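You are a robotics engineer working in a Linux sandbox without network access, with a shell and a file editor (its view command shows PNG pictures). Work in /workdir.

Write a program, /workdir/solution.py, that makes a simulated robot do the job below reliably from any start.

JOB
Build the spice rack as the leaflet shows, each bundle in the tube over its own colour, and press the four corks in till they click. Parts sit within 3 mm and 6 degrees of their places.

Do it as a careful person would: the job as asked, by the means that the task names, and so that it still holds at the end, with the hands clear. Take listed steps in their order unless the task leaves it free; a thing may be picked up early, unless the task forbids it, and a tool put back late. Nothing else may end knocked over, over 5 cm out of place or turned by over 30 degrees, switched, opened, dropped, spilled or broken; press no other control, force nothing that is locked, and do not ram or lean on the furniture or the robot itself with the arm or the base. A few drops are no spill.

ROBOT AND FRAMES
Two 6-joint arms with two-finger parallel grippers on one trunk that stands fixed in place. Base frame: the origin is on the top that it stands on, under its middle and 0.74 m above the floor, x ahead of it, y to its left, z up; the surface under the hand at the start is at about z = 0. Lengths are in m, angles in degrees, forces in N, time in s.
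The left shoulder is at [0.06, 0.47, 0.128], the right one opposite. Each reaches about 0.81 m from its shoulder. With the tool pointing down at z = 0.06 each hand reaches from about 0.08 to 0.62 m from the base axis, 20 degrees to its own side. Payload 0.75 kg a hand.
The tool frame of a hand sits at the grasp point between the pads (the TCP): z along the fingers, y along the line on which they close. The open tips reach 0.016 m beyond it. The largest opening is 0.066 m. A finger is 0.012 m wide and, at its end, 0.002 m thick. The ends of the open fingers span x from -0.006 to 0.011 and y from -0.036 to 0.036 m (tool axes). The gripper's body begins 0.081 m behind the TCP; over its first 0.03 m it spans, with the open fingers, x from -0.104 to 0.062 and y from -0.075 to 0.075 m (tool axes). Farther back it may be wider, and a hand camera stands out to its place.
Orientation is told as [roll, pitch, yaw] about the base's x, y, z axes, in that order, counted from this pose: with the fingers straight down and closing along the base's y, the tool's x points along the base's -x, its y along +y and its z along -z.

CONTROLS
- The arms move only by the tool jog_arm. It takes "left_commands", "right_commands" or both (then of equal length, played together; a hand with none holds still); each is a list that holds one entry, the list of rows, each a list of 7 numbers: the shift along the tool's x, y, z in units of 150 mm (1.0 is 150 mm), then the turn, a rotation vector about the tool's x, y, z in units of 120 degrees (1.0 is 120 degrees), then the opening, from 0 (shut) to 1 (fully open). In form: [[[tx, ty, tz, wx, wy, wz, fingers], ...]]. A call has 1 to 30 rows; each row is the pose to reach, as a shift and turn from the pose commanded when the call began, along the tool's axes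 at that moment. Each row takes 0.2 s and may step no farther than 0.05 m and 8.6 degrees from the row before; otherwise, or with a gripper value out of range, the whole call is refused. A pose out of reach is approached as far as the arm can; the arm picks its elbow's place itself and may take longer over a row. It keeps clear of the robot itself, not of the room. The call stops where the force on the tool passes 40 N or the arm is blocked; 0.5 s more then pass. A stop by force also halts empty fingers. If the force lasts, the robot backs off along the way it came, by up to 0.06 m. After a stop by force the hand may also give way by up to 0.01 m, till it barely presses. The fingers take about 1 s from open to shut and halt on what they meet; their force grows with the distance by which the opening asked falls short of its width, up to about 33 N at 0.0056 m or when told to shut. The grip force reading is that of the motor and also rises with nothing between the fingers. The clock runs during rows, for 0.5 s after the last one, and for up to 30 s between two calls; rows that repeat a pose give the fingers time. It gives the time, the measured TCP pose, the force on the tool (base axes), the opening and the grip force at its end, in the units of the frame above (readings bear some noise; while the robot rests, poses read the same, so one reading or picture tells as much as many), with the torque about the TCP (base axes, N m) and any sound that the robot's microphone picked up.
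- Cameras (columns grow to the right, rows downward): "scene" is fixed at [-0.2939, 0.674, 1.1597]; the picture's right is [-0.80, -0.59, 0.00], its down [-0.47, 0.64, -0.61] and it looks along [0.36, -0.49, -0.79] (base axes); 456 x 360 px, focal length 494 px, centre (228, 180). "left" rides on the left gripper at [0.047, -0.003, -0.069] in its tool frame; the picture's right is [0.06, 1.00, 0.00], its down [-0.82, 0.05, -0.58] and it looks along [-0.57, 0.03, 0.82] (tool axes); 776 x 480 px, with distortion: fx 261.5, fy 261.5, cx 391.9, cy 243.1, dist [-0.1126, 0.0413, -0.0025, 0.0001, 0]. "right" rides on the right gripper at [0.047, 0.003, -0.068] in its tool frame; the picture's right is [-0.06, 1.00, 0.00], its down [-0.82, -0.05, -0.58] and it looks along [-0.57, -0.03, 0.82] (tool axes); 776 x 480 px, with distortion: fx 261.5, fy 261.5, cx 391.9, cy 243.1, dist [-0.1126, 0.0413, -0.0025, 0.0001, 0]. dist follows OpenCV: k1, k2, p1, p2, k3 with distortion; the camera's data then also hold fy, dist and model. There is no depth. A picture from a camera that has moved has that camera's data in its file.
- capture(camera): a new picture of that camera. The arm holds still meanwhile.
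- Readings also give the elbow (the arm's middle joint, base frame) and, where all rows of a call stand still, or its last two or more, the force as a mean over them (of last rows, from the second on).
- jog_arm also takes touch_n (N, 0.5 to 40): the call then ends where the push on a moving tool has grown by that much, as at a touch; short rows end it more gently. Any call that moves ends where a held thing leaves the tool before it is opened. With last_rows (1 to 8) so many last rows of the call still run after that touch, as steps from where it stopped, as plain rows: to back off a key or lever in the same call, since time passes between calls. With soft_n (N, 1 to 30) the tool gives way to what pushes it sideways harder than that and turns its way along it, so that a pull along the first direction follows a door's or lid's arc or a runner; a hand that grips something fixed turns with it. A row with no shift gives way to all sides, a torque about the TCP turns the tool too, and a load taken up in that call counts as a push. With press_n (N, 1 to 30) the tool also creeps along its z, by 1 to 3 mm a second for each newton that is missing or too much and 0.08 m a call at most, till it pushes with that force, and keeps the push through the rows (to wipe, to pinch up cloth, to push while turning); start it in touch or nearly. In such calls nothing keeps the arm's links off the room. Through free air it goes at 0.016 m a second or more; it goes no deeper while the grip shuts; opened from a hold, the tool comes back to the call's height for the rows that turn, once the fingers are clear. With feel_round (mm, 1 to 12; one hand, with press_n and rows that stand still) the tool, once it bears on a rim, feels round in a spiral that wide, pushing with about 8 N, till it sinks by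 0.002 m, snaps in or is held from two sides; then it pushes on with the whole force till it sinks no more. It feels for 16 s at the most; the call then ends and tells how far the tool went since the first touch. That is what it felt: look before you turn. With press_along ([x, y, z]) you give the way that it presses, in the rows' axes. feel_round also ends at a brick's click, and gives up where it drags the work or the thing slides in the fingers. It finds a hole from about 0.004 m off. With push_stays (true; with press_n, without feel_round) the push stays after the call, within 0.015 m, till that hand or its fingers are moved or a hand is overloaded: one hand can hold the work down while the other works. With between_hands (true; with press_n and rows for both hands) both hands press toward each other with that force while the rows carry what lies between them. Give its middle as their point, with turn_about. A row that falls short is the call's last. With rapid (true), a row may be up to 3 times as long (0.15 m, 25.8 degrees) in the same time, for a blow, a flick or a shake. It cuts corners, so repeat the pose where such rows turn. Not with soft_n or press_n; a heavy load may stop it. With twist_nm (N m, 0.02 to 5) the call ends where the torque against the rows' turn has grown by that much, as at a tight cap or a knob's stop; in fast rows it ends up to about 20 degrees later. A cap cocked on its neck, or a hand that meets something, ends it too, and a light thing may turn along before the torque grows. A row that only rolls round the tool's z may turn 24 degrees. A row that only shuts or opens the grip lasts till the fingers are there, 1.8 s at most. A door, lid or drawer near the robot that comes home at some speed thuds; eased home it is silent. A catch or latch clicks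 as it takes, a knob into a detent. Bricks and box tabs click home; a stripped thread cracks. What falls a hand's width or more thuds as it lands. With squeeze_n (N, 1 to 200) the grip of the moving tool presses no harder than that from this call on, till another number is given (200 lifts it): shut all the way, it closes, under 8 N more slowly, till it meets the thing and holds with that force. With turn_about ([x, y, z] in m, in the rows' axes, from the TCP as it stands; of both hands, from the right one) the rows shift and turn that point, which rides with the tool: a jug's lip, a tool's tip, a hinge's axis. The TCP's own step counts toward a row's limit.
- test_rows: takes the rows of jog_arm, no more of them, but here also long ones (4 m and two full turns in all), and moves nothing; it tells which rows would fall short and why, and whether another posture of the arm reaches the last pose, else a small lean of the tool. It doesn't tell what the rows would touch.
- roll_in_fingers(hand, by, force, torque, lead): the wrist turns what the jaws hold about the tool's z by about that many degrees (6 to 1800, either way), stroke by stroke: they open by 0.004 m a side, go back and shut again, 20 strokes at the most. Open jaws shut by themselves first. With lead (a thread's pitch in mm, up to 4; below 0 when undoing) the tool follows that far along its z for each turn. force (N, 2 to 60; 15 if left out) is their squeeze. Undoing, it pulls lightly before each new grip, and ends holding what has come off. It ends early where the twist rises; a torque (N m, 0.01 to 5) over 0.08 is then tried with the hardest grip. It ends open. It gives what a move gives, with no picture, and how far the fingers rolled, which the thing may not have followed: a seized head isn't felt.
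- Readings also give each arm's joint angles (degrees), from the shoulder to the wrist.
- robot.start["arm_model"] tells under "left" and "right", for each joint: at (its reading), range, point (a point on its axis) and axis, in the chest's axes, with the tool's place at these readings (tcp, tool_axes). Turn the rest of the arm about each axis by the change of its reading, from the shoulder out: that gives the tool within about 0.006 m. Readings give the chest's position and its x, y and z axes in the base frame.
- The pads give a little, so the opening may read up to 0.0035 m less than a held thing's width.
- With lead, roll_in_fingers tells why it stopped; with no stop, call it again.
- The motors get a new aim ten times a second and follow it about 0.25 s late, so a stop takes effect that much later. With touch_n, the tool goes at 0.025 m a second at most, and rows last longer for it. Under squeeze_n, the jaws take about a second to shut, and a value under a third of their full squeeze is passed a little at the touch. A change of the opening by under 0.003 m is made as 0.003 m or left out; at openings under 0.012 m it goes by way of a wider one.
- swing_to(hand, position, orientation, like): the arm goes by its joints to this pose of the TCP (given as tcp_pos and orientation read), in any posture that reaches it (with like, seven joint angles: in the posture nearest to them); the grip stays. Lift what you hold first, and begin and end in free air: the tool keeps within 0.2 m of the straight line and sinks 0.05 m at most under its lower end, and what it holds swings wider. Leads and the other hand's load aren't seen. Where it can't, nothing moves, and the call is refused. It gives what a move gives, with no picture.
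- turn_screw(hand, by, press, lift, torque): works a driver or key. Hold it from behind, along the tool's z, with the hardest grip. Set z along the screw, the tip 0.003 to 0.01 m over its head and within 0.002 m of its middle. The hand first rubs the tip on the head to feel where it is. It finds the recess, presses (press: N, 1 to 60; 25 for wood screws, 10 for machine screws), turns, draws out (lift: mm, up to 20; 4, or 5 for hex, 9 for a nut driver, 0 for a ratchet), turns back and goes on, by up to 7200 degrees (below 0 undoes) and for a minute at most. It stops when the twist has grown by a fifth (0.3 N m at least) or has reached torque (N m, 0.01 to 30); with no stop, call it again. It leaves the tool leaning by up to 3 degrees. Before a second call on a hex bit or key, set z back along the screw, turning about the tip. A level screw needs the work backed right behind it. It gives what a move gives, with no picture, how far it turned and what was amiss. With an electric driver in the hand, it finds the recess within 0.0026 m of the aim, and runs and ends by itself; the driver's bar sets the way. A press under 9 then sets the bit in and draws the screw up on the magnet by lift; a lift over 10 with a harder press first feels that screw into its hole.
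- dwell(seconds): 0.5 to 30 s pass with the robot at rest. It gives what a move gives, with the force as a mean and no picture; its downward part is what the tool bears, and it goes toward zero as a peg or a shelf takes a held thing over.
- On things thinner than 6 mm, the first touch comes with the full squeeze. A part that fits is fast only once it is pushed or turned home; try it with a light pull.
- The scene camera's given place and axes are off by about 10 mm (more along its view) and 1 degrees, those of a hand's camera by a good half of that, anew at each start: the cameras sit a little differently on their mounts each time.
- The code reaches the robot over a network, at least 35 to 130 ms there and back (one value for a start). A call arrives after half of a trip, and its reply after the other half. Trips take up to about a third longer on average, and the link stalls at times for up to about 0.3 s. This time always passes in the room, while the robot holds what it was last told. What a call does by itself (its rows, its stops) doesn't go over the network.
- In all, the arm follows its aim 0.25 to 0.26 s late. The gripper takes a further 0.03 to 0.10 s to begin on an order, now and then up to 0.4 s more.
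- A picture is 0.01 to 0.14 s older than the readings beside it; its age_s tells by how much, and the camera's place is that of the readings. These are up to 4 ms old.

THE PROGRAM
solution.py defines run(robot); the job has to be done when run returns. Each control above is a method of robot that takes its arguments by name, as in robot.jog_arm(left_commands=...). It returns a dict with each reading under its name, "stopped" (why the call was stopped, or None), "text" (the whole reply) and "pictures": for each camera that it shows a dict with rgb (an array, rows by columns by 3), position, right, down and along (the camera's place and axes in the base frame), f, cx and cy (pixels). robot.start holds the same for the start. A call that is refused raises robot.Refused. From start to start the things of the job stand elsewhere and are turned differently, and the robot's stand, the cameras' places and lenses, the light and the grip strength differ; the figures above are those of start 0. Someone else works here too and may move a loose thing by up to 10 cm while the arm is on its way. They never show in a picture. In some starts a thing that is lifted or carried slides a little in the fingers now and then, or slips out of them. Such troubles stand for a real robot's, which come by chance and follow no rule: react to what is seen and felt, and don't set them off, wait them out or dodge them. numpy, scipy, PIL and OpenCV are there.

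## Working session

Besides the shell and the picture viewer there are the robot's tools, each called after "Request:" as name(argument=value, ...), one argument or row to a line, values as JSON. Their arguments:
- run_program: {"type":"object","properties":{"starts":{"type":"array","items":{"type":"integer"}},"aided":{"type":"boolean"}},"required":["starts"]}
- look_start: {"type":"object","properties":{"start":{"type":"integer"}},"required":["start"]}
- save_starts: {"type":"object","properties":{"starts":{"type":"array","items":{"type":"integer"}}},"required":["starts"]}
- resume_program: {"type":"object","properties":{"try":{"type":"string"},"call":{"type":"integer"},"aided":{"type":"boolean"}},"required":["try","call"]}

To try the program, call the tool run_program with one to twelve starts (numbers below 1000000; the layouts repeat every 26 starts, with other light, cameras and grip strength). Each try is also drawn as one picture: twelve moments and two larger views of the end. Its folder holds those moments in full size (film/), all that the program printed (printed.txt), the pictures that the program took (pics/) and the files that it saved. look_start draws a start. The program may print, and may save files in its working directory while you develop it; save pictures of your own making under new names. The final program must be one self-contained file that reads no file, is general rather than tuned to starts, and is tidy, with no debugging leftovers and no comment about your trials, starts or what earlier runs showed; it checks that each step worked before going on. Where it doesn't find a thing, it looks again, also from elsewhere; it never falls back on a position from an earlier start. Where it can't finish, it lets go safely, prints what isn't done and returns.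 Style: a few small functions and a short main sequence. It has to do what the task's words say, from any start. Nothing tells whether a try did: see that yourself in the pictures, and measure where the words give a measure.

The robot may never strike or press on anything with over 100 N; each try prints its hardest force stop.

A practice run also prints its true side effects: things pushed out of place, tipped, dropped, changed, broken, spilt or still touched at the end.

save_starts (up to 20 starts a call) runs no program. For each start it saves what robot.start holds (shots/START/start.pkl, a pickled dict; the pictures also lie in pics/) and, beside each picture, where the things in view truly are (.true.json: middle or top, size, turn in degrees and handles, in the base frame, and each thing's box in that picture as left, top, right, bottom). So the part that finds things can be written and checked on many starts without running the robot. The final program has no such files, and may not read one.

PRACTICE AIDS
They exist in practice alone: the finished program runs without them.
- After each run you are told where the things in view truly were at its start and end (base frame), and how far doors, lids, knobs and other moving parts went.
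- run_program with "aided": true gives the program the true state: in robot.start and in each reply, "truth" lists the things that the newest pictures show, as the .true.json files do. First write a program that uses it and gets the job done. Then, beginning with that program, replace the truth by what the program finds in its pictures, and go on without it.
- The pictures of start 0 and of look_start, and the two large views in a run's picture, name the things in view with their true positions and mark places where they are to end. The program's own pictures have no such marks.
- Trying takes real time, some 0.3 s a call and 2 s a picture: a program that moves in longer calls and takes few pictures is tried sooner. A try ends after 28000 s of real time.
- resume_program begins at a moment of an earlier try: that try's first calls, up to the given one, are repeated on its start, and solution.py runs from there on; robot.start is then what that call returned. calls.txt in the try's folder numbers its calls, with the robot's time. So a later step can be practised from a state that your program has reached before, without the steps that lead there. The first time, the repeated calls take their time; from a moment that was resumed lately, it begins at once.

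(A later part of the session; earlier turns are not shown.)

```bash
cd /workdir; cat src/d_arm.py src/e_world.py
```

```text
# ---------------------------------------------------------------- the arms

WIDE_OPEN = 0.066
# For each joint: how much the upper arm, forearm and hand weigh on it; and in degrees its
# friction, its further friction for each metre of that lever, and its sag for each metre.
BURDEN = np.array([[0, 0, 0], [1, 0.75, 0.25], [0, 1, 0.4], [0, 0, 1], [0, 0, 1], [0, 0, 0]])
FRICTION, LOAD_FRICTION, SAG = np.array([[0.15, 0.46, 0.37, 0.13, 0.24, 0.17],
                                         [0, 1.64, 0.13, 0.56, 0.15, 0],
                                         [0, 3.36, 1.23, 2.31, 1.09, 0]]) * DEG
STIFFNESS = np.array([170, 170, 250, 58, 58, 27])  # N m per radian


def camera_pose(picture):
    axes = np.c_[picture["right"], picture["down"], picture["along"]]
    return pose(Rotation.from_matrix(axes).as_matrix(), picture["position"])


class Arm:
    """One arm's kinematics and moves. Joints and poses are the true ones, as calibrated."""

    def __init__(self, robot, side):
        model = robot.start["arm_model"][side]
        self.robot, self.side, self.partner = robot, side, None
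        self.signs = np.array([-1, 1, 1, -1, 1, -1]) if side == "left" else np.ones(6)
        self.limits = np.sort([self.radians(ends) for ends in np.transpose(model["range"])], axis=0)
        spans = np.diff([*np.array(model["point"])[[1, 3, 5]], model["tcp"]], axis=0)
        waist, shoulder = self.radians(model["at"])[:2]
        self.shoulder = np.add(model["point"][1], robot.start["chest position"])
        self.links = norm(spans, axis=1)
        self.bend = np.arctan2(spans[0] @ rot(Z * waist) @ X, spans[0, 2]) - shoulder
        self.errors = np.zeros(12)
        self.load, self.grip, self.opening, self.table_colour = None, None, WIDE_OPEN, None
        self.clicked = False
        self.note(robot.start)
        self.aim, self.trim = self.read, 0
        self.mount = inv(self.forward(self.read)) @ camera_pose(robot.start["pictures"][side])

    def radians(self, angles):
        return np.delete(angles, 2) * self.signs * DEG

    def note(self, reply):
        axes = Rotation.from_euler("xyz", reply[self.side + "_orientation"], degrees=True).as_matrix()
        rough = self.radians(reply[self.side + "_joint angles"])
        fine = self.postures(pose(axes @ DOWN, reply[self.side + "_tcp_pos"]), -1)
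        self.read = next((q for q in fine if abs(q - rough).max() < DEG), rough)
        self.width, self.reply = reply[self.side + "_width"], reply

    def call(self, control, **arguments):
        reply = getattr(self.robot, control)(**arguments)
        for arm in (self, self.partner):
            arm.clicked |= any(sound in reply["text"].partition("heard:")[2] for sound in ("snap", "click"))
            if control != "capture":
                arm.note(reply)
        return reply

    def forearm(self, q):
        waist = rot(Z * q[0])
        elbow = self.shoulder + waist @ rot(Y * (q[1] + self.bend)) @ Z * self.links[0]
        return pose(waist @ rot(Y * (q[1] + q[2])), elbow)

    def forward(self, q):
        wrist = pose(rot(Z * q[3]) @ rot(Y * q[4]) @ rot(Z * q[5]), Z * self.links[1])
        return self.forearm(q) @ wrist @ shift(Z * self.links[2])

    def postures(self, tool, margin=4 * DEG):
        """The sets of joint angles that give this tool pose."""
        upper, fore, hand = self.links
        wrist = tool[:3, 3] - tool[:3, 2] * hand - self.shoulder
        cosine = (wrist @ wrist - upper ** 2 - fore ** 2) / (2 * upper * fore)
        if abs(cosine) >= 1:
            return []
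        elbow, waist = np.arccos(cosine), bearing(wrist)
        lift = np.arccos(wrist[2] / norm(wrist)) - np.arctan2(fore * np.sin(elbow), upper + fore * cosine)
        rest = (rot(Z * waist) @ rot(Y * (lift + elbow))).T @ tool[:3, :3]
        both = np.array([[waist, lift - self.bend, elbow + self.bend, bearing(way * rest[:, 2]),
                          way * np.arccos(np.clip(rest[2, 2], -1, 1)),
                          np.arctan2(way * rest[2, 1], -way * rest[2, 0])] for way in (1, -1)])
        return [q for q in both if (q > self.limits[0] + margin).all() and (q < self.limits[1] - margin).all()]

    def follow(self, tool, q, margin=DEG):
        """The posture for this tool pose that continues posture q, if there is one."""
        return next((new for new in self.postures(tool, margin) if abs(new - q).max() < 60 * DEG), None)

    def camera(self, read, errors=None):
        """The camera's pose at these joint readings. errors: six joint offsets, six of the mount."""
        errors = self.errors if errors is None else errors
        return self.forward(read + errors[:6]) @ self.mount @ twist(errors[6:])

    def command(self, q, way):
        """The aim that brings the soft joints to q, each coming forward (way 1) or back (-1)."""
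        fore, tool = self.forearm(q), self.forward(q)
        links = [fore[:3, 3] - self.shoulder, fore[:3, 2] * self.links[1], tool[:3, 2] * self.links[2]]
        axes = [Z, fore[:3, 1], fore[:3, 1], fore[:3, 2], fore[:3, :3] @ rot(Z * q[3]) @ Y, tool[:3, 2]]
        lever = (np.cross(Z, BURDEN @ links) * axes).sum(1)
        return q - self.errors[:6] + self.trim + way * (FRICTION + LOAD_FRICTION * abs(lever)) - SAG * lever

    @property
    def q(self):
        return self.read + self.errors[:6]

    @property
    def tool(self):
        return self.forward(self.q)

    @property
    def held(self):
        return self.tool @ inv(self.grip)

    def fingers(self, tool, opening):
        return [(FINGER, tool @ pose(rot(Z * turn)) @ shift(Y * opening / 2)) for turn in (0, np.pi)]

    def limbs(self, q):
        return [(HAND, self.forward(q)), (FOREARM, self.forearm(q))]

    def bodies(self, q):
        """The arm in this posture, with what it holds."""
        tool = self.forward(q)
        held = [(self.load.kind.hull, tool @ inv(self.grip))] if self.load else []
        return self.fingers(tool, self.width) + self.limbs(q) + held

    def aims(self, path):
        """What to command so that the joints pass through these postures."""
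        steps = np.diff([self.q, *path], axis=0) / (0.06 * DEG)
        ways = itertools.accumulate(steps, lambda way, step: np.clip(way + step, -1, 1), initial=0)
        return [self.command(q, way) for q, way in zip(path, list(ways)[1:])]

    def swing(self, q):
        """Goes by the joints to this posture; by halves where that is far or the tool would stray."""
        tips = np.array([self.forward(between)[:3, 3] for between in np.linspace(self.q, q, 7)])
        straight = norm(tips - np.linspace(tips[0], tips[-1], 7), axis=1).max() < 0.12
        level, span = tips[:, 2].min() > min(tips[[0, -1], 2]) - 0.03, abs(q - self.q).max()
        if straight and level and span < 150 * DEG and self.order_swing(q):
            if self.reply["stopped"] or abs(self.q - q).max() > 8 * DEG:
                self.aim = self.read
                self.check_hold()
                raise Trouble(f"the {self.side} arm was stopped on its way")
        elif span < 12 * DEG:
            raise Trouble(f"the {self.side} arm will not go there")
        else:
            cuts = [self.q + (q - self.q) * share for share in (0.5, 0.35, 0.65)]
            self.swing(max(cuts, key=lambda cut: min(abs(cut[4]), 15 * DEG)))
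            self.swing(q)

    def order_swing(self, q):
        """Tells whether the robot took the order."""
        self.trim = 0
        aim = self.aims([q])[0]
        tool = self.forward(aim)
        angles = Rotation.from_matrix(tool[:3, :3] @ DOWN).as_euler("xyz", degrees=True)
        try:
            self.call("swing_to", hand=self.side, position=tool[:3, 3].tolist(), orientation=angles.tolist(),
                      like=np.insert(aim * self.signs / DEG, 2, 0).tolist())
        except self.robot.Refused:
            return False
        self.aim = aim
        return True

    def jog(self, aims, **options):
        steps = [inv(self.forward(self.aim)) @ self.forward(aim) for aim in aims]
        rows = [[*(step[:3, 3] / 0.15), *(rotvec(step) / (120 * DEG)), self.opening / WIDE_OPEN]
                for step in steps]
        self.call("jog_arm", **{self.side + "_commands": [np.array(rows).tolist()]}, **options)
        short = "out of reach" in self.reply["text"]
        self.aim = self.read if short or self.reply["stopped"] else aims[-1]
        self.check_hold()
        if short and norm((self.tool - self.forward(aims[-1] + self.errors[:6]))[:3, 3]) > 0.02:
            raise Trouble(f"the {self.side} arm falls short")

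    @property
    def holding(self):
        return bool(self.load) and -0.0055 < self.width - self.load.kind.width < 0.003

    def check_hold(self):
        if self.load and not self.holding:
            raise Lost(f"the {self.load.kind.name} is not in the fingers")

    def glide(self, goal, pace=0.008):
        """Moves the tool along a straight line."""
        start, path = self.tool, [self.q]
        length = max(norm((goal - start)[:3, 3]) / pace, norm(rotvec(goal @ inv(start))) / (3 * DEG))
        for share in np.linspace(0, 1, int(np.clip(length + 1, 2, 30)) + 1)[1:]:
            path.append(self.follow(blend(start, goal, share), path[-1]))
            if path[-1] is None:
                raise Trouble(f"the {self.side} arm cannot reach along there")
        try:
            self.jog(self.aims(path[1:]))
        except self.robot.Refused as refusal:
            raise Trouble(f"the {self.side} arm cannot glide there: {refusal}") from refusal

    def steer(self, goal, tolerance=0.0012, tries=3, pace=0.004):
        """Glides through free air to the goal, again and again till the tool is close to it."""
        for _ in range(tries):
            self.glide(goal, pace)
            self.trim = self.trim + 0.3 * (self.follow(goal, self.q) - self.q)
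            if norm((self.tool - goal)[:3, 3] * (1, 1, 0.5)) < tolerance:
                break

    def stir(self, goal, radius):
        """Takes the held part to its goal in small criss-cross strokes, which spare the stiff shoulder."""
        def spot(q):
            off = inv(goal) @ self.forward(q) @ inv(self.grip)
            return np.r_[off[:3, 3], rotvec(off) * norm(self.load.kind.hull.skin[:, :2], axis=1).max()]

        end, rows = self.follow(goal @ self.grip, self.q), np.arange(1, 31)
        slopes = np.transpose([(spot(end + tiny) - spot(end)) * 1e5 for tiny in np.eye(6) / 1e5])
        sideways = np.linalg.pinv(slopes * (1, 0, 1, 1, 1, 1), 1e-3)[:, :2]
        strokes = radius * np.sin(rows * np.pi / 3) * [np.cos(rows * np.pi / 14), np.sin(rows * np.pi / 14)]
        shares = np.interp(rows, (0, 3, 30), (0, 0.45, 1))[:, None]
        self.jog(self.aims(self.q + (end - self.q) * shares + (sideways @ strokes).T))

    def push(self, point, force):
        """Bears with this force on what the tool touches at the point."""
        local = move(inv(self.tool), point)
        torques = [(move(self.forward(self.q + tiny), local) - point) @ force * 1e5 for tiny in np.eye(6) / 1e5]
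        aim = self.command(self.q, np.clip(torques, -1, 1)) + torques / STIFFNESS
        self.jog([*np.linspace(self.aim, aim, 5)[1:], aim, aim])

    def open_to(self, width, **options):
        if width != self.opening:
            self.opening = width
            self.jog([self.aim], **options)


# ---------------------------------------------------------------- moving about and looking

SIGHT_LINE = 12 * DEG


class World:
    """The arms, what is known to be on the table, and safe ways among it all."""

    def __init__(self, robot):
        self.robot, self.arms = robot, [Arm(robot, side) for side in ("left", "right")]
        self.arms[0].partner, self.arms[1].partner = self.arms[::-1]
        self.fixed = [(TRUNK, np.eye(4))] + [(ARM_BASE, shift(arm.shoulder)) for arm in self.arms]
        self.unseen = [(UNSEEN, np.eye(4))]
        self.parts, self.foot, self.sightings, self.built = [], None, [], {}
        self.strip, self.setbacks, self.chance = None, 0, np.random.default_rng(0)

    def things(self, *without):
        held = [arm.load for arm in self.arms]
        return self.fixed + [part.body for part in self.parts if part not in (*without, *held)]

    def obstacles(self, arm, avoid=()):
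        other = arm.partner
        return planes_of([*self.things(), *self.unseen, *other.bodies(other.q), *avoid, (TABLE, np.eye(4))])

    def detours(self, arm, goal):
        """Lists of postures to go by: none, then over either end, then ever more at random."""
        def over(q):
            return [arm.follow(shift(Z * height) @ arm.forward(q), q) if height else q for height in (0, 0.05, 0.1, 0.16)]

        for a, b in sorted(itertools.product(range(4), repeat=2), key=sum):
            yield [over(arm.q)[a]] * (a > 0) + [over(goal)[b]] * (b > 0)
        for spread in np.linspace(0.4, 2, 100):
            noise = self.chance.normal((0, -0.2, -0.1, 0, 0, 0), (0.2, 0.2, 0.2, 0.3, 0.4, 0.4), (3, 6)) * spread
            vias = np.clip(np.linspace(arm.q, goal, 3) + noise, *(arm.limits + [[0.1], [-0.1]]))
            yield from ([vias[1]], [vias[0], vias[2]])

    def clear_way(self, arm, stops, planes, margin=0.03):
        """Whether the way by these postures has room all round; near its ends, as much as there."""
        def room(q):
            return gap(arm.bodies(q), planes)

        ends = [(q, room(q) - 0.003) for q in (stops[0], stops[-1])]
        way = np.vstack([np.linspace(a, b, int(abs(b - a) @ [40, 40, 35, 15, 20, 10]) + 3)[1:]
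                         for a, b in zip(stops, stops[1:])])
        return all(room(q) > min(margin, *(there + margin * abs(q - end).max() for end, there in ends))
                   for q in self.chance.permutation(way))

    def route(self, arm, goal):
        planes = self.obstacles(arm)
        for margin in (0.03, 0.015):
            for vias in self.detours(arm, goal):
                if all(q is not None and abs(q[4]) > 14 * DEG for q in vias) \
                        and self.clear_way(arm, [arm.q, *vias, goal], planes, margin):
                    return [*vias, goal]
        raise Trouble(f"the {arm.side} arm finds no free way")

    def travel(self, arm, goal):
        for q in self.route(arm, goal):
            arm.swing(q)

    def postures(self, arm, tools, avoid=()):
        """The postures for these tool poses that have room and keep the wrist well bent."""
        planes = self.obstacles(arm, avoid)
        for tool in tools:
            for q in sorted(arm.postures(tool), key=lambda q: abs(q[3])):
                if abs(q[4]) > 15 * DEG and gap(arm.bodies(q), planes) > 0.025:
                    yield q

    def reach(self, arm, postures):
        """Goes to the first of these postures that there is a way to. Tells whether there was one."""
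        for q in itertools.islice(postures, 6):
            with contextlib.suppress(Trouble):
                self.travel(arm, q)
                return True
        return False

    def park(self, arm):
        side = np.sign(arm.shoulder[1])
        tools = [pose(DOWN, (0.25, side * y, z)) for y in (0.4, 0.5) for z in (0.25, 0.32)]
        if norm((arm.tool - tools[0])[:3]) > 0.1:
            self.reach(arm, self.postures(arm, tools))

    def view(self, arm):
        """A new picture from this hand."""
        return self.view_of(arm, arm.call("capture", camera=arm.side)["pictures"][arm.side])

    def view_of(self, arm, picture):
        other = arm.partner
        hands = planes_of(arm.fingers(arm.tool, arm.width) + other.bodies(other.q)[:4])
        hands[..., 3] -= 0.007 if self.unseen else 0.002
        view = View(picture, arm.camera(arm.read), hands, arm.table_colour)
        view.arm, view.read = arm, arm.read
        return view


def looking(arm, point, azimuth, slant, distance, roll=0):
    """The tool pose from which the hand's camera looks at the point."""
    axes = leaning(azimuth, slant, roll)
    return pose(axes @ rot(Y * SIGHT_LINE), point - axes[:, 2] * distance) @ shift(-arm.mount[:3, 3])
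```

```bash
cd /workdir; cat src/f_survey.py src/g_plan.py
```

```text
# ---------------------------------------------------------------- calibrating and finding

Sighting = namedtuple("Sighting", "view part found")
ERROR_SPREAD = np.repeat([0.02, 0.06, 0.006, 0.01], 3)
TABLE_CORNERS = (0.03, -0.62), (0.7, 0.62)
LOOSELY, ON_TABLE = (20, 20, 20, 4, 4, 4), (6, 6, 0.3, 0.1, 0.1, 4)
WIDE_SPANS = (12, 8, 6, 4, 3, 2, 2)
SURVEY = [(0.2, 0.12), (0.37, 0.12), (0.48, 0.32), (0.34, 0.35), (0.2, 0.38)]
SURVEY_MORE = [(0.14, 0.22), (0.28, 0.0), (0.42, 0.02), (0.42, 0.22), (0.5, 0.45), (0.33, 0.52)]


def adjust(world):
    """Fits both arms' errors and the sighted parts' places to all sightings. Gives the misfits."""
    parts = list(dict.fromkeys(sighting.part for sighting in world.sightings))
    floor = np.diag([2e-4] * 3 + [1e-3] * 3) ** 2
    weights = [inv(np.linalg.cholesky(4 * sighting.found.cover + floor)) for sighting in world.sightings]

    def unpack(values):
        places = [shift(part.pose[:3, 3]) @ flat(*step) @ pose(part.pose[:3, :3])
                  for part, step in zip(parts, values[24:].reshape(-1, 3))]
        return dict(zip(world.arms, values[:24].reshape(2, 12))), dict(zip(parts, places))

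    def misfits(values):
        errors, places = unpack(values)
        rows = [values[:24] / np.tile(ERROR_SPREAD, 2), values[24:]]
        for (view, part, found), weight in zip(world.sightings, weights):
            expected = view.camera @ inv(view.arm.camera(view.read, errors[view.arm])) @ places[part]
            rows.append(weight @ np.r_[(expected - found.pose)[:3, 3], rotvec(expected @ inv(found.pose))])
        return np.concatenate(rows)

    start = np.r_[world.arms[0].errors, world.arms[1].errors, np.zeros(3 * len(parts))]
    best = least_squares(misfits, start, x_scale=1e-3, loss="soft_l1", f_scale=2, ftol=1e-3, max_nfev=15)
    errors, places = unpack(best.x)
    for arm in world.arms:
        arm.errors = errors[arm]
    for part in parts:
        part.pose = places[part]
    return abs(best.fun[len(start):]).reshape(-1, 6).max(1)


def sight(view, part):
    """Fits the part in this one picture, beginning where the present calibration expects it."""
    guess = view.camera @ inv(view.arm.camera(view.read)) @ part.pose
    return Sighting(view, part, fit([view], part.kind.look, guess, LOOSELY, spans=(3, 2, 2)))


def spot_foot(view, guess=None):
    """The foot as this one picture shows it, if it does."""
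    fits = [fit([view], FOOT.look, guess, LOOSELY, spans=spans)
            for spans in (WIDE_SPANS, WIDE_SPANS[3:]) if guess is not None]
    if all(found.score < 0.8 for found in fits):
        corners = TABLE_CORNERS if guess is None else (guess[:3, 3] - 0.22, guess[:3, 3] + 0.22)
        fits += [fit([view], FOOT.look, where, LOOSELY, spans=WIDE_SPANS)
                 for _, where in Map([view], 0.033, *corners).candidates(FOOT, 2)]
    return max((found for found in fits if found.score > FOOT.sure.afar), key=lambda found: found.score, default=None)


def tour(world, spots):
    """Pictures from each hand over these spots of its side of the table."""
    for arm in world.arms:
        world.park(arm.partner)
        for x, y in spots:
            tools = [pose(DOWN, (x, y * np.sign(arm.shoulder[1]), z)) for z in (0.22, 0.27, 0.31)]
            if world.reach(arm, world.postures(arm, tools)):
                yield world.view(arm)


def find_foot(world, guess=None):
    for view in tour(world, [(0.26, 0.02), *SURVEY]):
        if found := spot_foot(view.behind([part.body for part in world.built.values()]), guess):
            return flat(*found.pose[:2, 3], bearing(found.pose[:, 0]))
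    raise Trouble("the foot is nowhere to be seen")


def follow_foot(world):
    """Looks whether the foot was moved; what stands on it has then gone with it."""
    change, skin = find_foot(world, world.foot.pose) @ inv(world.foot.pose), skin_of([world.foot.body])
    if norm(move(change, skin) - skin, axis=1).max() > 0.004:
        for part in (world.foot, *world.built.values()):
            part.pose = change @ part.pose


def orbit(world, arm, count):
    """Sights the foot from postures as unlike as can be, refining the calibration with each."""
    def apart(q, others):
        return min(norm((q - other) * (1, 2, 1, 0.5, 1, 0.3)) for other in others)

    world.park(arm.partner)
    top, used = move(world.foot.pose, Z * 0.033), []
    left = list(world.postures(arm, [
        looking(arm, top, azimuth * DEG, slant * DEG, distance, roll) for azimuth in range(0, 360, 30)
        for slant, distance in ((15, 0.22), (35, 0.2), (45, 0.26), (55, 0.2)) for roll in (0, np.pi)]))
    for _ in range(min(len(left), count + 5)):
        left.sort(key=lambda q: apart(q, used) if used else -apart(q, [arm.q]))
        if len(used) < count and world.reach(arm, [left.pop()]):
            view = world.view(arm)
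            if found := spot_foot(view, world.foot.pose):
                world.sightings.append(Sighting(view, world.foot, found))
                used.append(arm.q)
                adjust(world)


def calibrate(world):
    """Calibrates both arms on the foot; all over again if the sightings disagree."""
    for _ in range(4):
        world.sightings = []
        for arm in world.arms:
            arm.errors = np.zeros(12)
        world.foot = Part(FOOT, find_foot(world), True)
        for arm, count in zip(world.arms * 2, (9, 9, 1)):
            orbit(world, arm, count)
        world.sightings = [sight(view, part) for view, part, _ in world.sightings]
        scores = [[found.score for view, _, found in world.sightings if view.arm is arm] for arm in world.arms]
        if all(len(some) >= 6 and min(some) > 0.55 for some in scores) and np.median(adjust(world)) < 4:
            world.parts = [world.foot]
            return
    raise Trouble("the arms could not be calibrated")


def nearest_views(views, part, count):
    worth = {view: view.sees(skin_of([part.body])).mean() / norm(view.eye - part.middle) ** 2 for view in views}
    return [view for view in sorted(views, key=worth.get, reverse=True)[:count] if worth[view] > 2]


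def find(chart, views, kind, count, known):
    """Up to count parts of this kind, the clearest first, that keep clear of the known ones."""
    likely, found = [], []
    for match, guess in chart.candidates(kind, (2 * count + 3) * len(kind.rests)):
        part = Part(kind, guess)
        if near := nearest_views(views, part, 2):
            part.pose, score, _ = fit(near, kind.look, guess, ON_TABLE, shift(part.middle))
            likely += [(score if len(kind.rests) > 1 else match, part)] * int(score > kind.sure.afar)
    for _, part in sorted(likely, key=lambda item: -item[0]):
        if len(found) < count and gap([part.body], planes_of([other.body for other in known + found])) > -0.005:
            found.append(part)
            chart.erase(part)
    return found


def find_leaflet(chart, views):
    fits = [fit(views, LEAFLET.look, guess, (15, 15, 1, 0.1, 2, 3), spans=WIDE_SPANS)
            for _, guess in chart.candidates(LEAFLET_EDGE, 6) if guess[0, 0] > 0.7]
    best = max(fits, key=lambda found: found.score, default=None)
    return [Part(LEAFLET, best.pose, True)] if best and best.score > LEAFLET.sure.afar else []


def take_stock(world, views):
    """Notes where these views show the loose parts. Gives the kinds of which one is missing."""
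    fixed = [part for part in world.parts if part.home]
    views = [view.behind([part.body for part in fixed if part.kind is not LEAFLET]) for view in views]
    chart = Map(views, 0.012, *TABLE_CORNERS)
    world.parts = fixed if any(part.kind is LEAFLET for part in fixed) else fixed + find_leaflet(chart, views)

    def lacking(kind, count):
        return count - sum(part.kind is kind and not part.doubted for part in world.parts)

    for kind, count in KIT:
        if lacking(kind, count):
            world.parts += find(chart, views, kind, lacking(kind, count), world.parts)
    return [kind for kind, count in [*KIT, (LEAFLET, 1)] if lacking(kind, count)]


def survey(world):
    """Looks the table over, from more spots if a part is missing.

    A built-in part that is in doubt counts as lost from its seat if it turns up on the table."""
    views = []
    for spots in (SURVEY, SURVEY_MORE):
        views += tour(world, spots)
        if not (missing := take_stock(world, views)):
            break
    for seat, part in list(world.built.items()):
        if part.doubted and part.kind not in missing:
            world.parts.remove(world.built.pop(seat))
        part.doubted = False
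    if any(part.kind is LEAFLET for part in world.parts):
        world.unseen = []
    if world.strip is None:
        across = skin_of([part.body for part in world.parts])[:, 1]
        world.strip = across.min() - 0.04, across.max() + 0.04
    for arm in world.arms:
        if colours := [view.table_colour for view in views if view.arm is arm]:
            arm.table_colour = np.median(colours, 0)


# ---------------------------------------------------------------- planning a transfer

# A seat, in mm in the foot's frame: where along it the part goes, the height at which it is
# let go, the height at which it ends, and the heights of the rims that it has to pass.
Seat = namedtuple("Seat", "kind x release home gates")
# A plan: the part's pose as taken, the tool in the part's frame, the fingers' opening, the
# posture above the part, the part's pose when let go, and its seat (None: on the table).
Plan = namedtuple("Plan", "cost arm part lying grip opening above goal seat", defaults=(None, None))
TILTS = np.array([-20, 0, 15, 30, 45]) * DEG
RISE, HOVER, BACK_OFF = 0.06, 0.03, 0.035
EASY = 8.5


def cheapest(plans):
    return min(filter(None, plans), key=lambda plan: plan.cost, default=None)


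def anywhere(kind):
    """The points to take a part by if it only has to go elsewhere on the table."""
    if kind in (RAIL, CORK):
        return [(x, 0, 7.5) for x in (0, -23, 23, -46, 46)] if kind is RAIL else kind.holds
    return np.outer(np.linspace(0.14, 0.86, 5), Z * kind.hull.skin[:, 2].max() / MM)


def grasps(part, holds):
    """Ways to take a part where it lies, as (the part's pose, the tool's pose)."""
    standing = abs(part.pose[2, 2]) > 0.5
    for turn in range(0, 360, 180 if part.kind.reversible else 30 if standing else 360):
        lying = shift(part.middle) @ flat(0, 0, turn * DEG) @ shift(-part.middle) @ part.pose
        azimuth = bearing(lying[:, 0] if standing else -lying[:, 2])
        for tilt, hold, roll in itertools.product(TILTS[int(standing):], holds, (0, np.pi)):
            point, axes = move(lying, np.array(hold) * MM), leaning(azimuth, tilt, roll)
            lowest = point[2] - 0.008 * np.cos(tilt) - 0.006 * abs(np.sin(tilt))
            yield lying, pose(axes, point - axes[:, 2] * (0.008 + max(0.0015 - lowest, 0) / np.cos(tilt)))


def strain(arm, tools):
    """The easiest way to pass through these tool poses without a change of posture: cost, postures."""
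    options = [(np.inf, None)]
    for q in arm.postures(tools[0]):
        path = [q]
        for tool in tools[1:]:
            path.append(None if path[-1] is None else arm.follow(tool, path[-1], 4 * DEG))
        if path[-1] is not None and abs(np.array(path)[:, 4]).min() > 14 * DEG:
            qs = np.array(path) / DEG
            limit = np.minimum(qs - arm.limits[0] / DEG, arm.limits[1] / DEG - qs).min()
            cost = sum(max(0, 1 - have / want) * 4 for have, want in
                       ((limit, 12), (abs(qs[:, 4]).min(), 35), (qs[:, 2].min(), 45)))
            options.append((cost + abs(qs[:, 3]).max() / 150, path))
    return min(options, key=lambda option: option[0])


def crowding(arm, path, opening, planes):
    """A cost for how close the open fingers and the arm come to things in these postures."""
    with_table = np.concatenate([planes, planes_of([(TABLE, np.eye(4))])])
    room = min(min(gap(arm.fingers(arm.forward(q), opening), planes), gap(arm.limbs(q), with_table) - 0.01)
               for q in path)
    return np.interp(room / MM, (-3, 0, 2, 4, 7, 12), (30, 12, 5, 2, 0.7, 0), left=np.inf)


def pick_options(world, part, holds):
    """The ways to pick the part up, as plans that have no goal yet."""
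    planes, options = planes_of(world.things(part)), []
    for arm, (lying, tool) in itertools.product(world.arms, list(grasps(part, holds))):
        cost, path = strain(arm, [shift(Z * RISE) @ tool, tool])
        if path:
            crowd, opening = min((crowding(arm, path[1:], part.kind.width + spare, planes) + 0.016 / spare,
                                  part.kind.width + spare) for spare in (0.006, 0.01, 0.016))
            cost += crowd + norm((tool[:3, 3] - part.middle)[:2]) / 0.04 + world.chance.random() * world.setbacks
            options.append(Plan(cost, arm, part, lying, inv(lying) @ tool, opening, path[0]))
    return sorted((option for option in options if option.cost < np.inf), key=lambda option: option.cost)


def release_opening(kind):
    return kind.width + 0.008


def way_in(grip, goal, entry):
    """The tool's poses over the goal, at it and backed off from it."""
    tool = goal @ grip
    return [shift(Z * (entry + HOVER)) @ tool, tool, tool @ shift(-Z * BACK_OFF)]


def best_plan(world, options, goals, entry):
    """The cheapest of the options together with one of the goals, if any can be done."""
    best, trials = None, []
    for option, goal in itertools.product(options, goals):
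        cost, path = strain(option.arm, way_in(option.grip, goal, entry))
        if path:
            trials.append((option.cost + cost + 2 * max((goal @ option.grip)[2, 2], 0), option, goal, path))
    for cost, option, goal, path in sorted(trials, key=lambda trial: trial[0]):
        if best and cost >= best.cost:
            break
        planes = planes_of(world.things(option.part))
        cost += crowding(option.arm, path, release_opening(option.part.kind), planes)
        if cost < (best.cost if best else np.inf):
            best = option._replace(cost=cost, goal=goal)
    return best


def gate_heights(seat):
    """How far above its place of release the part meets each rim."""
    return [(gate - seat.release) * MM for gate in seat.gates]


def plan_seating(world, part, seat):
    """The best way to bring the part straight to the seat."""
    place = world.foot.pose @ shift(np.array([seat.x, 0, seat.release]) * MM)
    goals = [place @ flat(0, 0, turn * DEG) for turn in range(0, 360, 180 if seat.kind is RAIL else 15)]
    options = pick_options(world, part, seat.kind.holds)
    plan = best_plan(world, options[:100], goals, gate_heights(seat)[0])
    return plan and plan._replace(seat=seat)


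def free_spots(world, part):
    """Poses for the part on the strip of the table where the kit was laid out, the roomiest first."""
    def room(where):
        across = skin_of([(part.kind.hull, where)])[:, 1]
        if across.min() < world.strip[0] or across.max() > world.strip[1]:
            return -1
        return min(gap([(part.kind.hull, where)], planes), 0.09) - 0.02 * norm(where[:3] - part.pose[:3])

    planes, centred = planes_of(world.things(part)), shift(-part.middle * (1, 1, 0)) @ part.pose
    if part.pose[2, 2] < -0.5:
        centred = lying(19, 14.5)
    spots = [flat(x, y, turn * DEG) @ centred for x in (0.2, 0.26, 0.32, 0.38, 0.44)
             for y in np.linspace(-0.48, 0.48, 25) for turn in range(0, 360, 45)]
    return sorted((spot for spot in spots if room(spot) > -0.02), key=room, reverse=True)


def plan_shifting(world, part, seat):
    """The best way to lay the part somewhere else, at the cost of the harder of the two transfers."""
    options = pick_options(world, part, anywhere(part.kind))
    trial, plans = copy.copy(world), []
    for spot in free_spots(world, part)[:400] if options else ():
        if plan := best_plan(world, options[:40], [spot], RISE - HOVER):
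            shifted = Part(part.kind, spot)
            trial.parts = [shifted if other is part else other for other in world.parts]
            onward = plan_seating(trial, shifted, seat)
            plans.append(onward and plan._replace(cost=max(plan.cost, onward.cost + 2) + 1))
            if len(plans) >= 25 or onward and onward.cost < 5 and plan.cost < options[0].cost + 2:
                break
    return cheapest(plans)


def plan_next(world, seats):
    """The easiest transfer toward filling one of these seats; by way of the table where that is easier."""
    pairs = [(part, seat) for seat in seats for part in world.parts if part.kind is seat.kind and not part.home]
    best = cheapest(plan_seating(world, *pair) for pair in pairs)
    for pair in pairs:
        if not best or best.cost > EASY:
            best = cheapest([best, plan_shifting(world, *pair)])
    if not best:
        raise Trouble(f"no {seats[0].kind.name} can be taken")
    return best
```

```bash
cd /workdir; cat src/h_work.py src/i_job.py
```

```text
# ---------------------------------------------------------------- watching the other hand

def lookouts(world, arm, rims, body, swept):
    """Two postures, clear of the swept bodies, from which the arm sees the rims and the body. It goes to one."""
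    def clarity(q):
        camera = arm.camera(q - arm.errors[:6])
        own = np.concatenate([blocks, planes_of(arm.fingers(arm.forward(q), WIDE_OPEN))])
        seen = [(in_frame(camera, points) & in_sight(camera[:3, 3], points, planes)).mean() for points, planes in
                ((ring, np.concatenate([own, planes_of([body])])), *((half, own) for half in halves))]
        ray = camera[:3, 3] - centre
        return seen[0] * (seen[1] * seen[2]) ** 0.5 / norm(ray) ** 0.5 \
            * (1 - abs(q[3]) / 15) * (1.3 - abs(unit(ray)[2] - 0.65))

    def worth(pair):
        (a, azimuth_a, clarity_a), (b, azimuth_b, clarity_b) = pair
        return clarity_a * clarity_b * min(abs(np.sin(azimuth_a - azimuth_b)), 0.9) / (10 + abs(a - b).sum())

    arm.open_to(WIDE_OPEN)
    other, skin, options = arm.partner, skin_of([body]), []
    halves = np.array_split(skin[np.argsort(skin[:, 2])][::len(skin) // 40 + 1], 2)
    ring = np.vstack([point + disc(17, z, 0, 8) for point in rims for z in (1, 12)])
    blocks = planes_of(world.things() + other.bodies(other.q)[:4])
    centre = (np.mean(rims, 0) + skin.mean(0)) / 2
    distance = 0.13 + 0.5 * norm(np.vstack([skin, rims]) - centre, axis=1).max()
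    for azimuth in np.arange(0, 360, 15) * DEG:
        tools = [looking(arm, centre, azimuth, slant * DEG, distance + more, roll)
                 for slant in (35, 45, 55, 65) for more in (0, 0.04, 0.09, 0.15) for roll in (0, np.pi)]
        here = [(q, azimuth, clarity(q)) for q in world.postures(arm, tools, swept)]
        options += sorted(here, key=lambda option: -option[2])[:4]
    pairs = [(a[0], b[0]) for a, b in sorted(itertools.combinations(options, 2), key=worth, reverse=True)]
    planes = world.obstacles(arm)
    pairs = [pair for pair in pairs[:25] if world.clear_way(arm, pair, planes)] + pairs[25::10]
    for pair in pairs[:6]:
        if world.reach(arm, sorted(pair, key=lambda q: abs(q - arm.q).sum())):
            return pair
    raise Trouble("there is nowhere to watch from")


def anchored(world, view):
    """The view, with its camera's pose put right by how it shows the foot."""
    held = [(arm.load.kind.hull, arm.held) for arm in world.arms if arm.load]
    found = fit([view.behind(world.things(world.foot) + held)], FOOT.look, world.foot.pose,
                (1.5, 1.5, 1.5, 0.4, 0.4, 0.4), shift(view.eye))
    if found.score > FOOT.sure.afar:
        view.camera = world.foot.pose @ inv(found.pose) @ view.camera
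        view.eye = view.camera[:3, 3]
    return view


def watch(world, arm, postures):
    views = []
    for q in sorted(postures, key=lambda q: abs(q - arm.q).sum()):
        if abs(q - arm.q).max() > 2 * DEG:
            world.travel(arm, q)
        views.append(world.view(arm))
    return [anchored(world, view) for view in views]


def in_air(look):
    """The look of a part against any background."""
    return [(paint._replace(edge=None) if paint.edge in (REDDER, YELLOWER) else paint, pieces)
            for paint, pieces in look]


def measure_held(world, arm, views):
    """Finds how the part sits in the fingers."""
    kind = arm.load.kind
    views, fits = [view.behind(world.things()) for view in views], []
    for swivel in (0, 3, -3, 6, -6, 10, -10, 15, -15):
        guess = arm.tool @ pose(rot(Y * swivel * DEG)) @ inv(arm.grip)
        fits.append(fit(views, in_air(kind.look), guess, (3, 2, 3, 2, 4, 2), arm.tool, WIDE_SPANS[1:]))
        found = max(fits, key=lambda one: one.score)
        if found.score > 0.75:
            break
    if found.score < kind.sure.nearby:
        raise Trouble(f"the {kind.name} cannot be made out in the fingers")
    arm.grip = inv(found.pose) @ arm.tool


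def rims_of(world, seat):
    """The first rims that the seat's part meets, as (the part that has it, its point on that part)."""
    if seat.kind is POST:
        return [(world.foot, np.array([seat.x, 0, 33]) * MM)]
    if seat.kind is RAIL:
        return [(world.built[POST, x], Z * 0.1) for x in POST_HOLES]
    if seat.kind is TUBE:
        rail = world.built[RAIL, 0]
        return [(rail, np.array([seat.x * np.sign(rail.pose[:, 0] @ world.foot.pose[:, 0]), 0, 15]) * MM)]
    return [(world.built[TUBE, seat.x], Z * 0.16)]


def measure_seat(world, arm, views, seat, goal):
    """The goal, put right by where the pictures show the rims."""
    rims = []
    for guide, point in rims_of(world, seat):
        clear = [view.behind([(arm.load.kind.hull, arm.held), *world.things(guide)]) for view in views]
        sway = 0.4 if guide.kind is FOOT else 1
        seen = fit(clear, guide.kind.look, guide.pose, (2, 2, 1.5, sway, sway, 0.5), shift(move(guide.pose, point)))
        if seen.score < guide.kind.sure.nearby:
            guide.doubted = guide is not world.foot
            raise Trouble(f"the {guide.kind.name} is no longer where it stood")
        rims.append(move(seen.pose, point))
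    turn = np.arctan(np.tan(bearing(rims[1] - rims[0]) - bearing(goal[:, 0]))) if len(rims) > 1 else 0
    return pose(rot(Z * turn) @ goal[:3, :3], np.mean(rims, 0) - Z * gate_heights(seat)[0])


# ---------------------------------------------------------------- picking and placing

def pick(world, plan):
    arm, part = plan.arm, plan.part
    world.park(arm.partner)
    arm.open_to(WIDE_OPEN)
    world.travel(arm, plan.above)
    view = world.view(arm).behind(world.things(part))
    part.pose, score, _ = fit([view], part.kind.look, plan.lying, (3, 3, 0.3, 0.1, 0.1, 2), shift(part.middle))
    if score < part.kind.sure.nearby:
        raise Trouble(f"the {part.kind.name} is no longer where it lay")
    grasp = part.pose @ plan.grip
    arm.open_to(plan.opening)
    arm.steer(shift(Z * 0.03) @ grasp, 0.0012, pace=0.008)
    arm.steer(grasp, 0.0015, 2)
    arm.open_to(0, squeeze_n=200)
    arm.load, arm.grip = part, inv(part.pose) @ shift(Z * (arm.tool - grasp)[2, 3]) @ grasp
    if not arm.holding:
        let_go(arm, part.pose)
        raise Trouble(f"the {part.kind.name} could not be gripped")
    arm.glide(shift(Z * RISE) @ grasp)


def tool_over(arm, goal, height):
    return shift(Z * height) @ goal @ arm.grip


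def carry(world, arm, goal, entry):
    path = strain(arm, way_in(arm.grip, goal, entry))[1]
    if not path:
        raise Trouble(f"the {arm.side} arm cannot bring the {arm.load.kind.name} there")
    world.travel(arm, path[0])
    return path


def let_go(arm, where):
    part, arm.load = arm.load, None
    part.pose = where
    arm.open_to(release_opening(part.kind))
    arm.glide(arm.tool @ shift(-Z * BACK_OFF))
    arm.glide(shift(Z * 0.03) @ arm.tool)


def lay_down(world, arm, goal):
    carry(world, arm, goal, RISE - HOVER)
    arm.steer(tool_over(arm, goal, 0.012), 0.002, pace=0.006)
    arm.glide(tool_over(arm, goal, -0.001), 0.002)
    let_go(arm, goal)


def lower(arm, goal, height):
    """Lowers the part to this height over its goal. Tells whether it got there."""
    while (now := (arm.held - goal)[2, 3]) > max(height, 0) + 0.002:
        target = max(now - 0.012, height)
        arm.glide(tool_over(arm, goal, target), 0.003)
        if (arm.held - goal)[2, 3] > max(target, 0) + 0.6 * (now - target):
            return False
    return True


def peck(arm, goal, height):
    """One try, with a light touch, at the rim this far over the goal. Tells whether the part went in."""
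    arm.steer(tool_over(arm, goal, height + 0.005), tries=2)
    arm.stir(shift(Z * (height - 0.004)) @ goal, 0.004)
    return (arm.held - goal)[2, 3] < height - 0.0022


def dip(arm, goal, height):
    """Like a peck, but edge first and then set upright: a loose tube would only follow the stirring."""
    leant = min((goal @ pose(rot(arm.grip[:3, 1] * angle * DEG)) for angle in (12, -12)),
                key=lambda leant: strain(arm, [tool_over(arm, leant, height)])[0])
    low_side = unit(leant[:3, 2] * (1, 1, 0))
    arm.steer(tool_over(arm, shift(-0.003 * low_side) @ leant, height + 0.006), tries=2)
    arm.stir(shift(0.002 * low_side + Z * (height - 0.007)) @ leant, 0.003)
    inside = (arm.held - goal)[2, 3] < height - 0.004
    if inside:
        arm.glide(tool_over(arm, goal, height - 0.007), 0.001)
    return inside


def descend(arm, goal, heights):
    """Eases the part down through the rims at these heights. Tells whether it got to its goal."""
    enter = dip if arm.load.kind is CORK else peck
    return all(any(enter(arm, goal, height) for _ in range(1 + 2 * (height < heights[0])))
               and lower(arm, goal, max(below, -0.002))
               for height, below in zip(heights, [*np.add(heights[1:], 0.008), -1]))


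def insert(world, arm, seat, goal, spots):
    """Brings the held part into its seat; where it lands on a rim, lifts it and measures anew."""
    heights = gate_heights(seat)
    for _ in range(8):
        views = watch(world, arm.partner, spots)
        measure_held(world, arm, views)
        goal = measure_seat(world, arm, views, seat, goal)
        down = descend(arm, goal, heights)
        if down and heights[0] < 0.05:
            measure_held(world, arm, watch(world, arm.partner, spots))
        if arm.clicked or down and abs((arm.held - goal)[2, 3]) < 0.003:
            return goal
        arm.glide(shift(Z * (heights[0] + 0.008 - (arm.held - goal)[2, 3])) @ arm.tool, 0.004)
        arm.steer(tool_over(arm, goal, heights[0] + 0.014), 0.002)
    raise Trouble(f"the {seat.kind.name} does not go in")


def seen_seated(world, part, seat, views):
    glass = [guide for guide, _ in rims_of(world, seat) if guide.kind is TUBE]
    views = [view.behind(world.things(part, *glass)) for view in views]
    found = fit(views, in_air(part.kind.look), part.pose, (2, 2, 2, 2, 2, 1), shift(part.middle))
    return found.score > part.kind.sure.nearby


def place(world, plan):
    arm, part, seat, goal = plan.arm, plan.part, plan.seat, plan.goal
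    entry = gate_heights(seat)[0]
    swept = [body for q in carry(world, arm, goal, entry) for body in arm.bodies(q)]
    arm.steer(tool_over(arm, goal, entry + 0.014), 0.002)
    rims = [move(guide.pose, point) for guide, point in rims_of(world, seat)]
    spots = lookouts(world, arm.partner, rims, (seat.kind.hull, arm.held), swept)
    arm.clicked, slipped = False, False
    try:
        goal = insert(world, arm, seat, goal, spots)
    except Lost:
        slipped = True
    part.home, part.doubted, part.clicked, world.built[seat.kind, seat.x] = True, True, arm.clicked, part
    let_go(arm, shift(Z * (seat.home - seat.release) * MM) @ goal)
    if slipped or not seen_seated(world, part, seat, watch(world, arm.partner, spots)):
        raise Trouble(f"the {part.kind.name} may have missed its seat")
    part.doubted = False


def transfer(world, plan):
    pick(world, plan)
    if plan.seat:
        place(world, plan)
    else:
        lay_down(world, plan.arm, plan.goal)


def ways_to_press(world, top):
    """The ways to set the shut fingertips on this point, the easiest first: arm, tool pose, posture above."""
    ways = []
    for arm, tilt, roll in itertools.product(world.arms, (0, 10, 20, 30), (0, np.pi)):
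        axes = leaning(bearing(top - arm.shoulder), tilt * DEG, roll)
        tool = pose(axes, top - axes[:, 2] * 0.016)
        cost, path = strain(arm, [shift(Z * 0.04) @ tool, tool])
        if path:
            cost += crowding(arm, path[:1], 0, planes_of(world.things())) + tilt / 40
            ways.append((cost + abs(path[0] - arm.q).max() / 2 + world.chance.random() * world.setbacks, arm, tool, path[0]))
    return [way[1:] for way in sorted(ways, key=lambda way: way[0])]


def press(world, cork):
    """Presses the cork with the shut fingertips, harder and harder, till it clicks."""
    top = move(cork.pose, Z * 0.027)
    for (arm, tool, above), slant in zip(ways_to_press(world, top), (0, 0.25, -0.25)):
        world.park(arm.partner)
        world.travel(arm, above)
        arm.open_to(0, squeeze_n=200)
        arm.steer(shift(Z * 0.005) @ tool)
        arm.clicked = False
        arm.glide(shift(-Z * 0.002) @ tool, 0.002)
        for force in range(4, 21, 2):
            if not (arm.clicked or arm.reply["stopped"]):
                arm.push(top, force * (slant * unit((top - arm.shoulder) * (1, 1, 0)) - Z))
        arm.push(top, 0 * Z)
        arm.glide(shift(Z * 0.04) @ tool)
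        if arm.clicked:
            cork.clicked = True
            return
    raise Trouble("a cork does not click")


def free_hands(world):
    """Lays what a hand still holds back where it was taken, and parks both hands."""
    for arm in sorted(world.arms, key=lambda arm: arm.holding):
        with contextlib.suppress(Trouble):
            if arm.holding:
                lay_down(world, arm, arm.load.pose)
        if not arm.holding:
            arm.load = None
            world.park(arm)


# ---------------------------------------------------------------- the job

MOST_SETBACKS = 12


def bundle_order(world):
    """The bundles in the order of the colours that the foot's labels show."""
    colours = []
    for label in LABELS:
        spots = [(view, move(found.pose, (label + 3 * label.mean(0)) / 4)) for view, _, found in world.sightings]
        colours.append(np.median([colour_measures(remap(view.rgb, view.pixel(points)[None]))[0, :, :2]
                                  for view, points in spots if view.sees(points).all()], (0, 1)))
    unlikeness = [[norm(colour - paint.mean[:2]) for paint in SPICES.values()] for colour in colours]
    return [list(BUNDLES.values())[i] for i in linear_sum_assignment(unlikeness)[1]]


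def leaflet_steps(world):
    """The seats, step by step. The tubes go in from the far end, so that none is in the next one's way."""
    tubes = [part.middle for part in world.parts if part.kind is TUBE]
    arm = min(world.arms, key=lambda arm: norm(arm.shoulder - tubes, axis=1).sum())
    far_first = sorted(SOCKETS, key=lambda x: -norm(move(world.foot.pose, X * x * MM) - arm.shoulder))
    return [[Seat(POST, x, 13, 13, (33,)) for x in POST_HOLES],
            [Seat(RAIL, 0, 93, 93, (113,))],
            *([Seat(TUBE, x, 13, 13, (108, 33))] for x in far_first),
            [Seat(kind, x, 70, 16, (173,)) for kind, x in zip(bundle_order(world), SOCKETS)],
            [Seat(CORK, x, 163, 161, (173,)) for x in SOCKETS]]


def clear_site(world, steps):
    """Lays aside what the hands could hardly take once the rack stands."""
    site = copy.copy(world)
    site.parts = [part for part in world.parts if part.home] + [Part(SITE, world.foot.pose)]
    seats = {seat.kind: seat for step in steps[2:] for seat in step}
    for part in world.parts:
        if part.kind in seats and not part.home and norm(part.middle - world.foot.middle) < 0.25:
            easiest = cheapest(pick_options(site, part, anywhere(part.kind)))
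            if not easiest or easiest.cost > EASY:
                if plan := plan_shifting(world, part, seats[part.kind]):
                    transfer(world, plan)


def unfilled(world, seats):
    return [seat for seat in seats if (seat.kind, seat.x) not in world.built]


def build(world, steps):
    for step in steps:
        while seats := unfilled(world, step):
            transfer(world, plan_next(world, seats))
    for x in SOCKETS:
        if not world.built[CORK, x].clicked:
            press(world, world.built[CORK, x])


def work(world, steps):
    """Builds the rack. After a setback it frees the hands, looks everything over again and goes on."""
    for world.setbacks in range(MOST_SETBACKS + 1):
        try:
            if world.setbacks:
                free_hands(world)
                follow_foot(world)
                survey(world)
            clear_site(world, steps)
            return build(world, steps)
        except Trouble as trouble:
            print(f"Setback: {trouble}.")
    missing = [seat.kind.name for step in steps for seat in unfilled(world, step)]
    missing += ["a cork's click" for part in world.built.values() if part.kind is CORK and not part.clicked]
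    raise Trouble("the rack still lacks " + ", ".join(missing))


def run(robot):
    world = World(robot)
    try:
        calibrate(world)
        survey(world)
        work(world, leaflet_steps(world))
        print("The rack is built and all four corks have clicked.")
    except Trouble as trouble:
        print(f"Not done: {trouble}.")
    free_hands(world)
```

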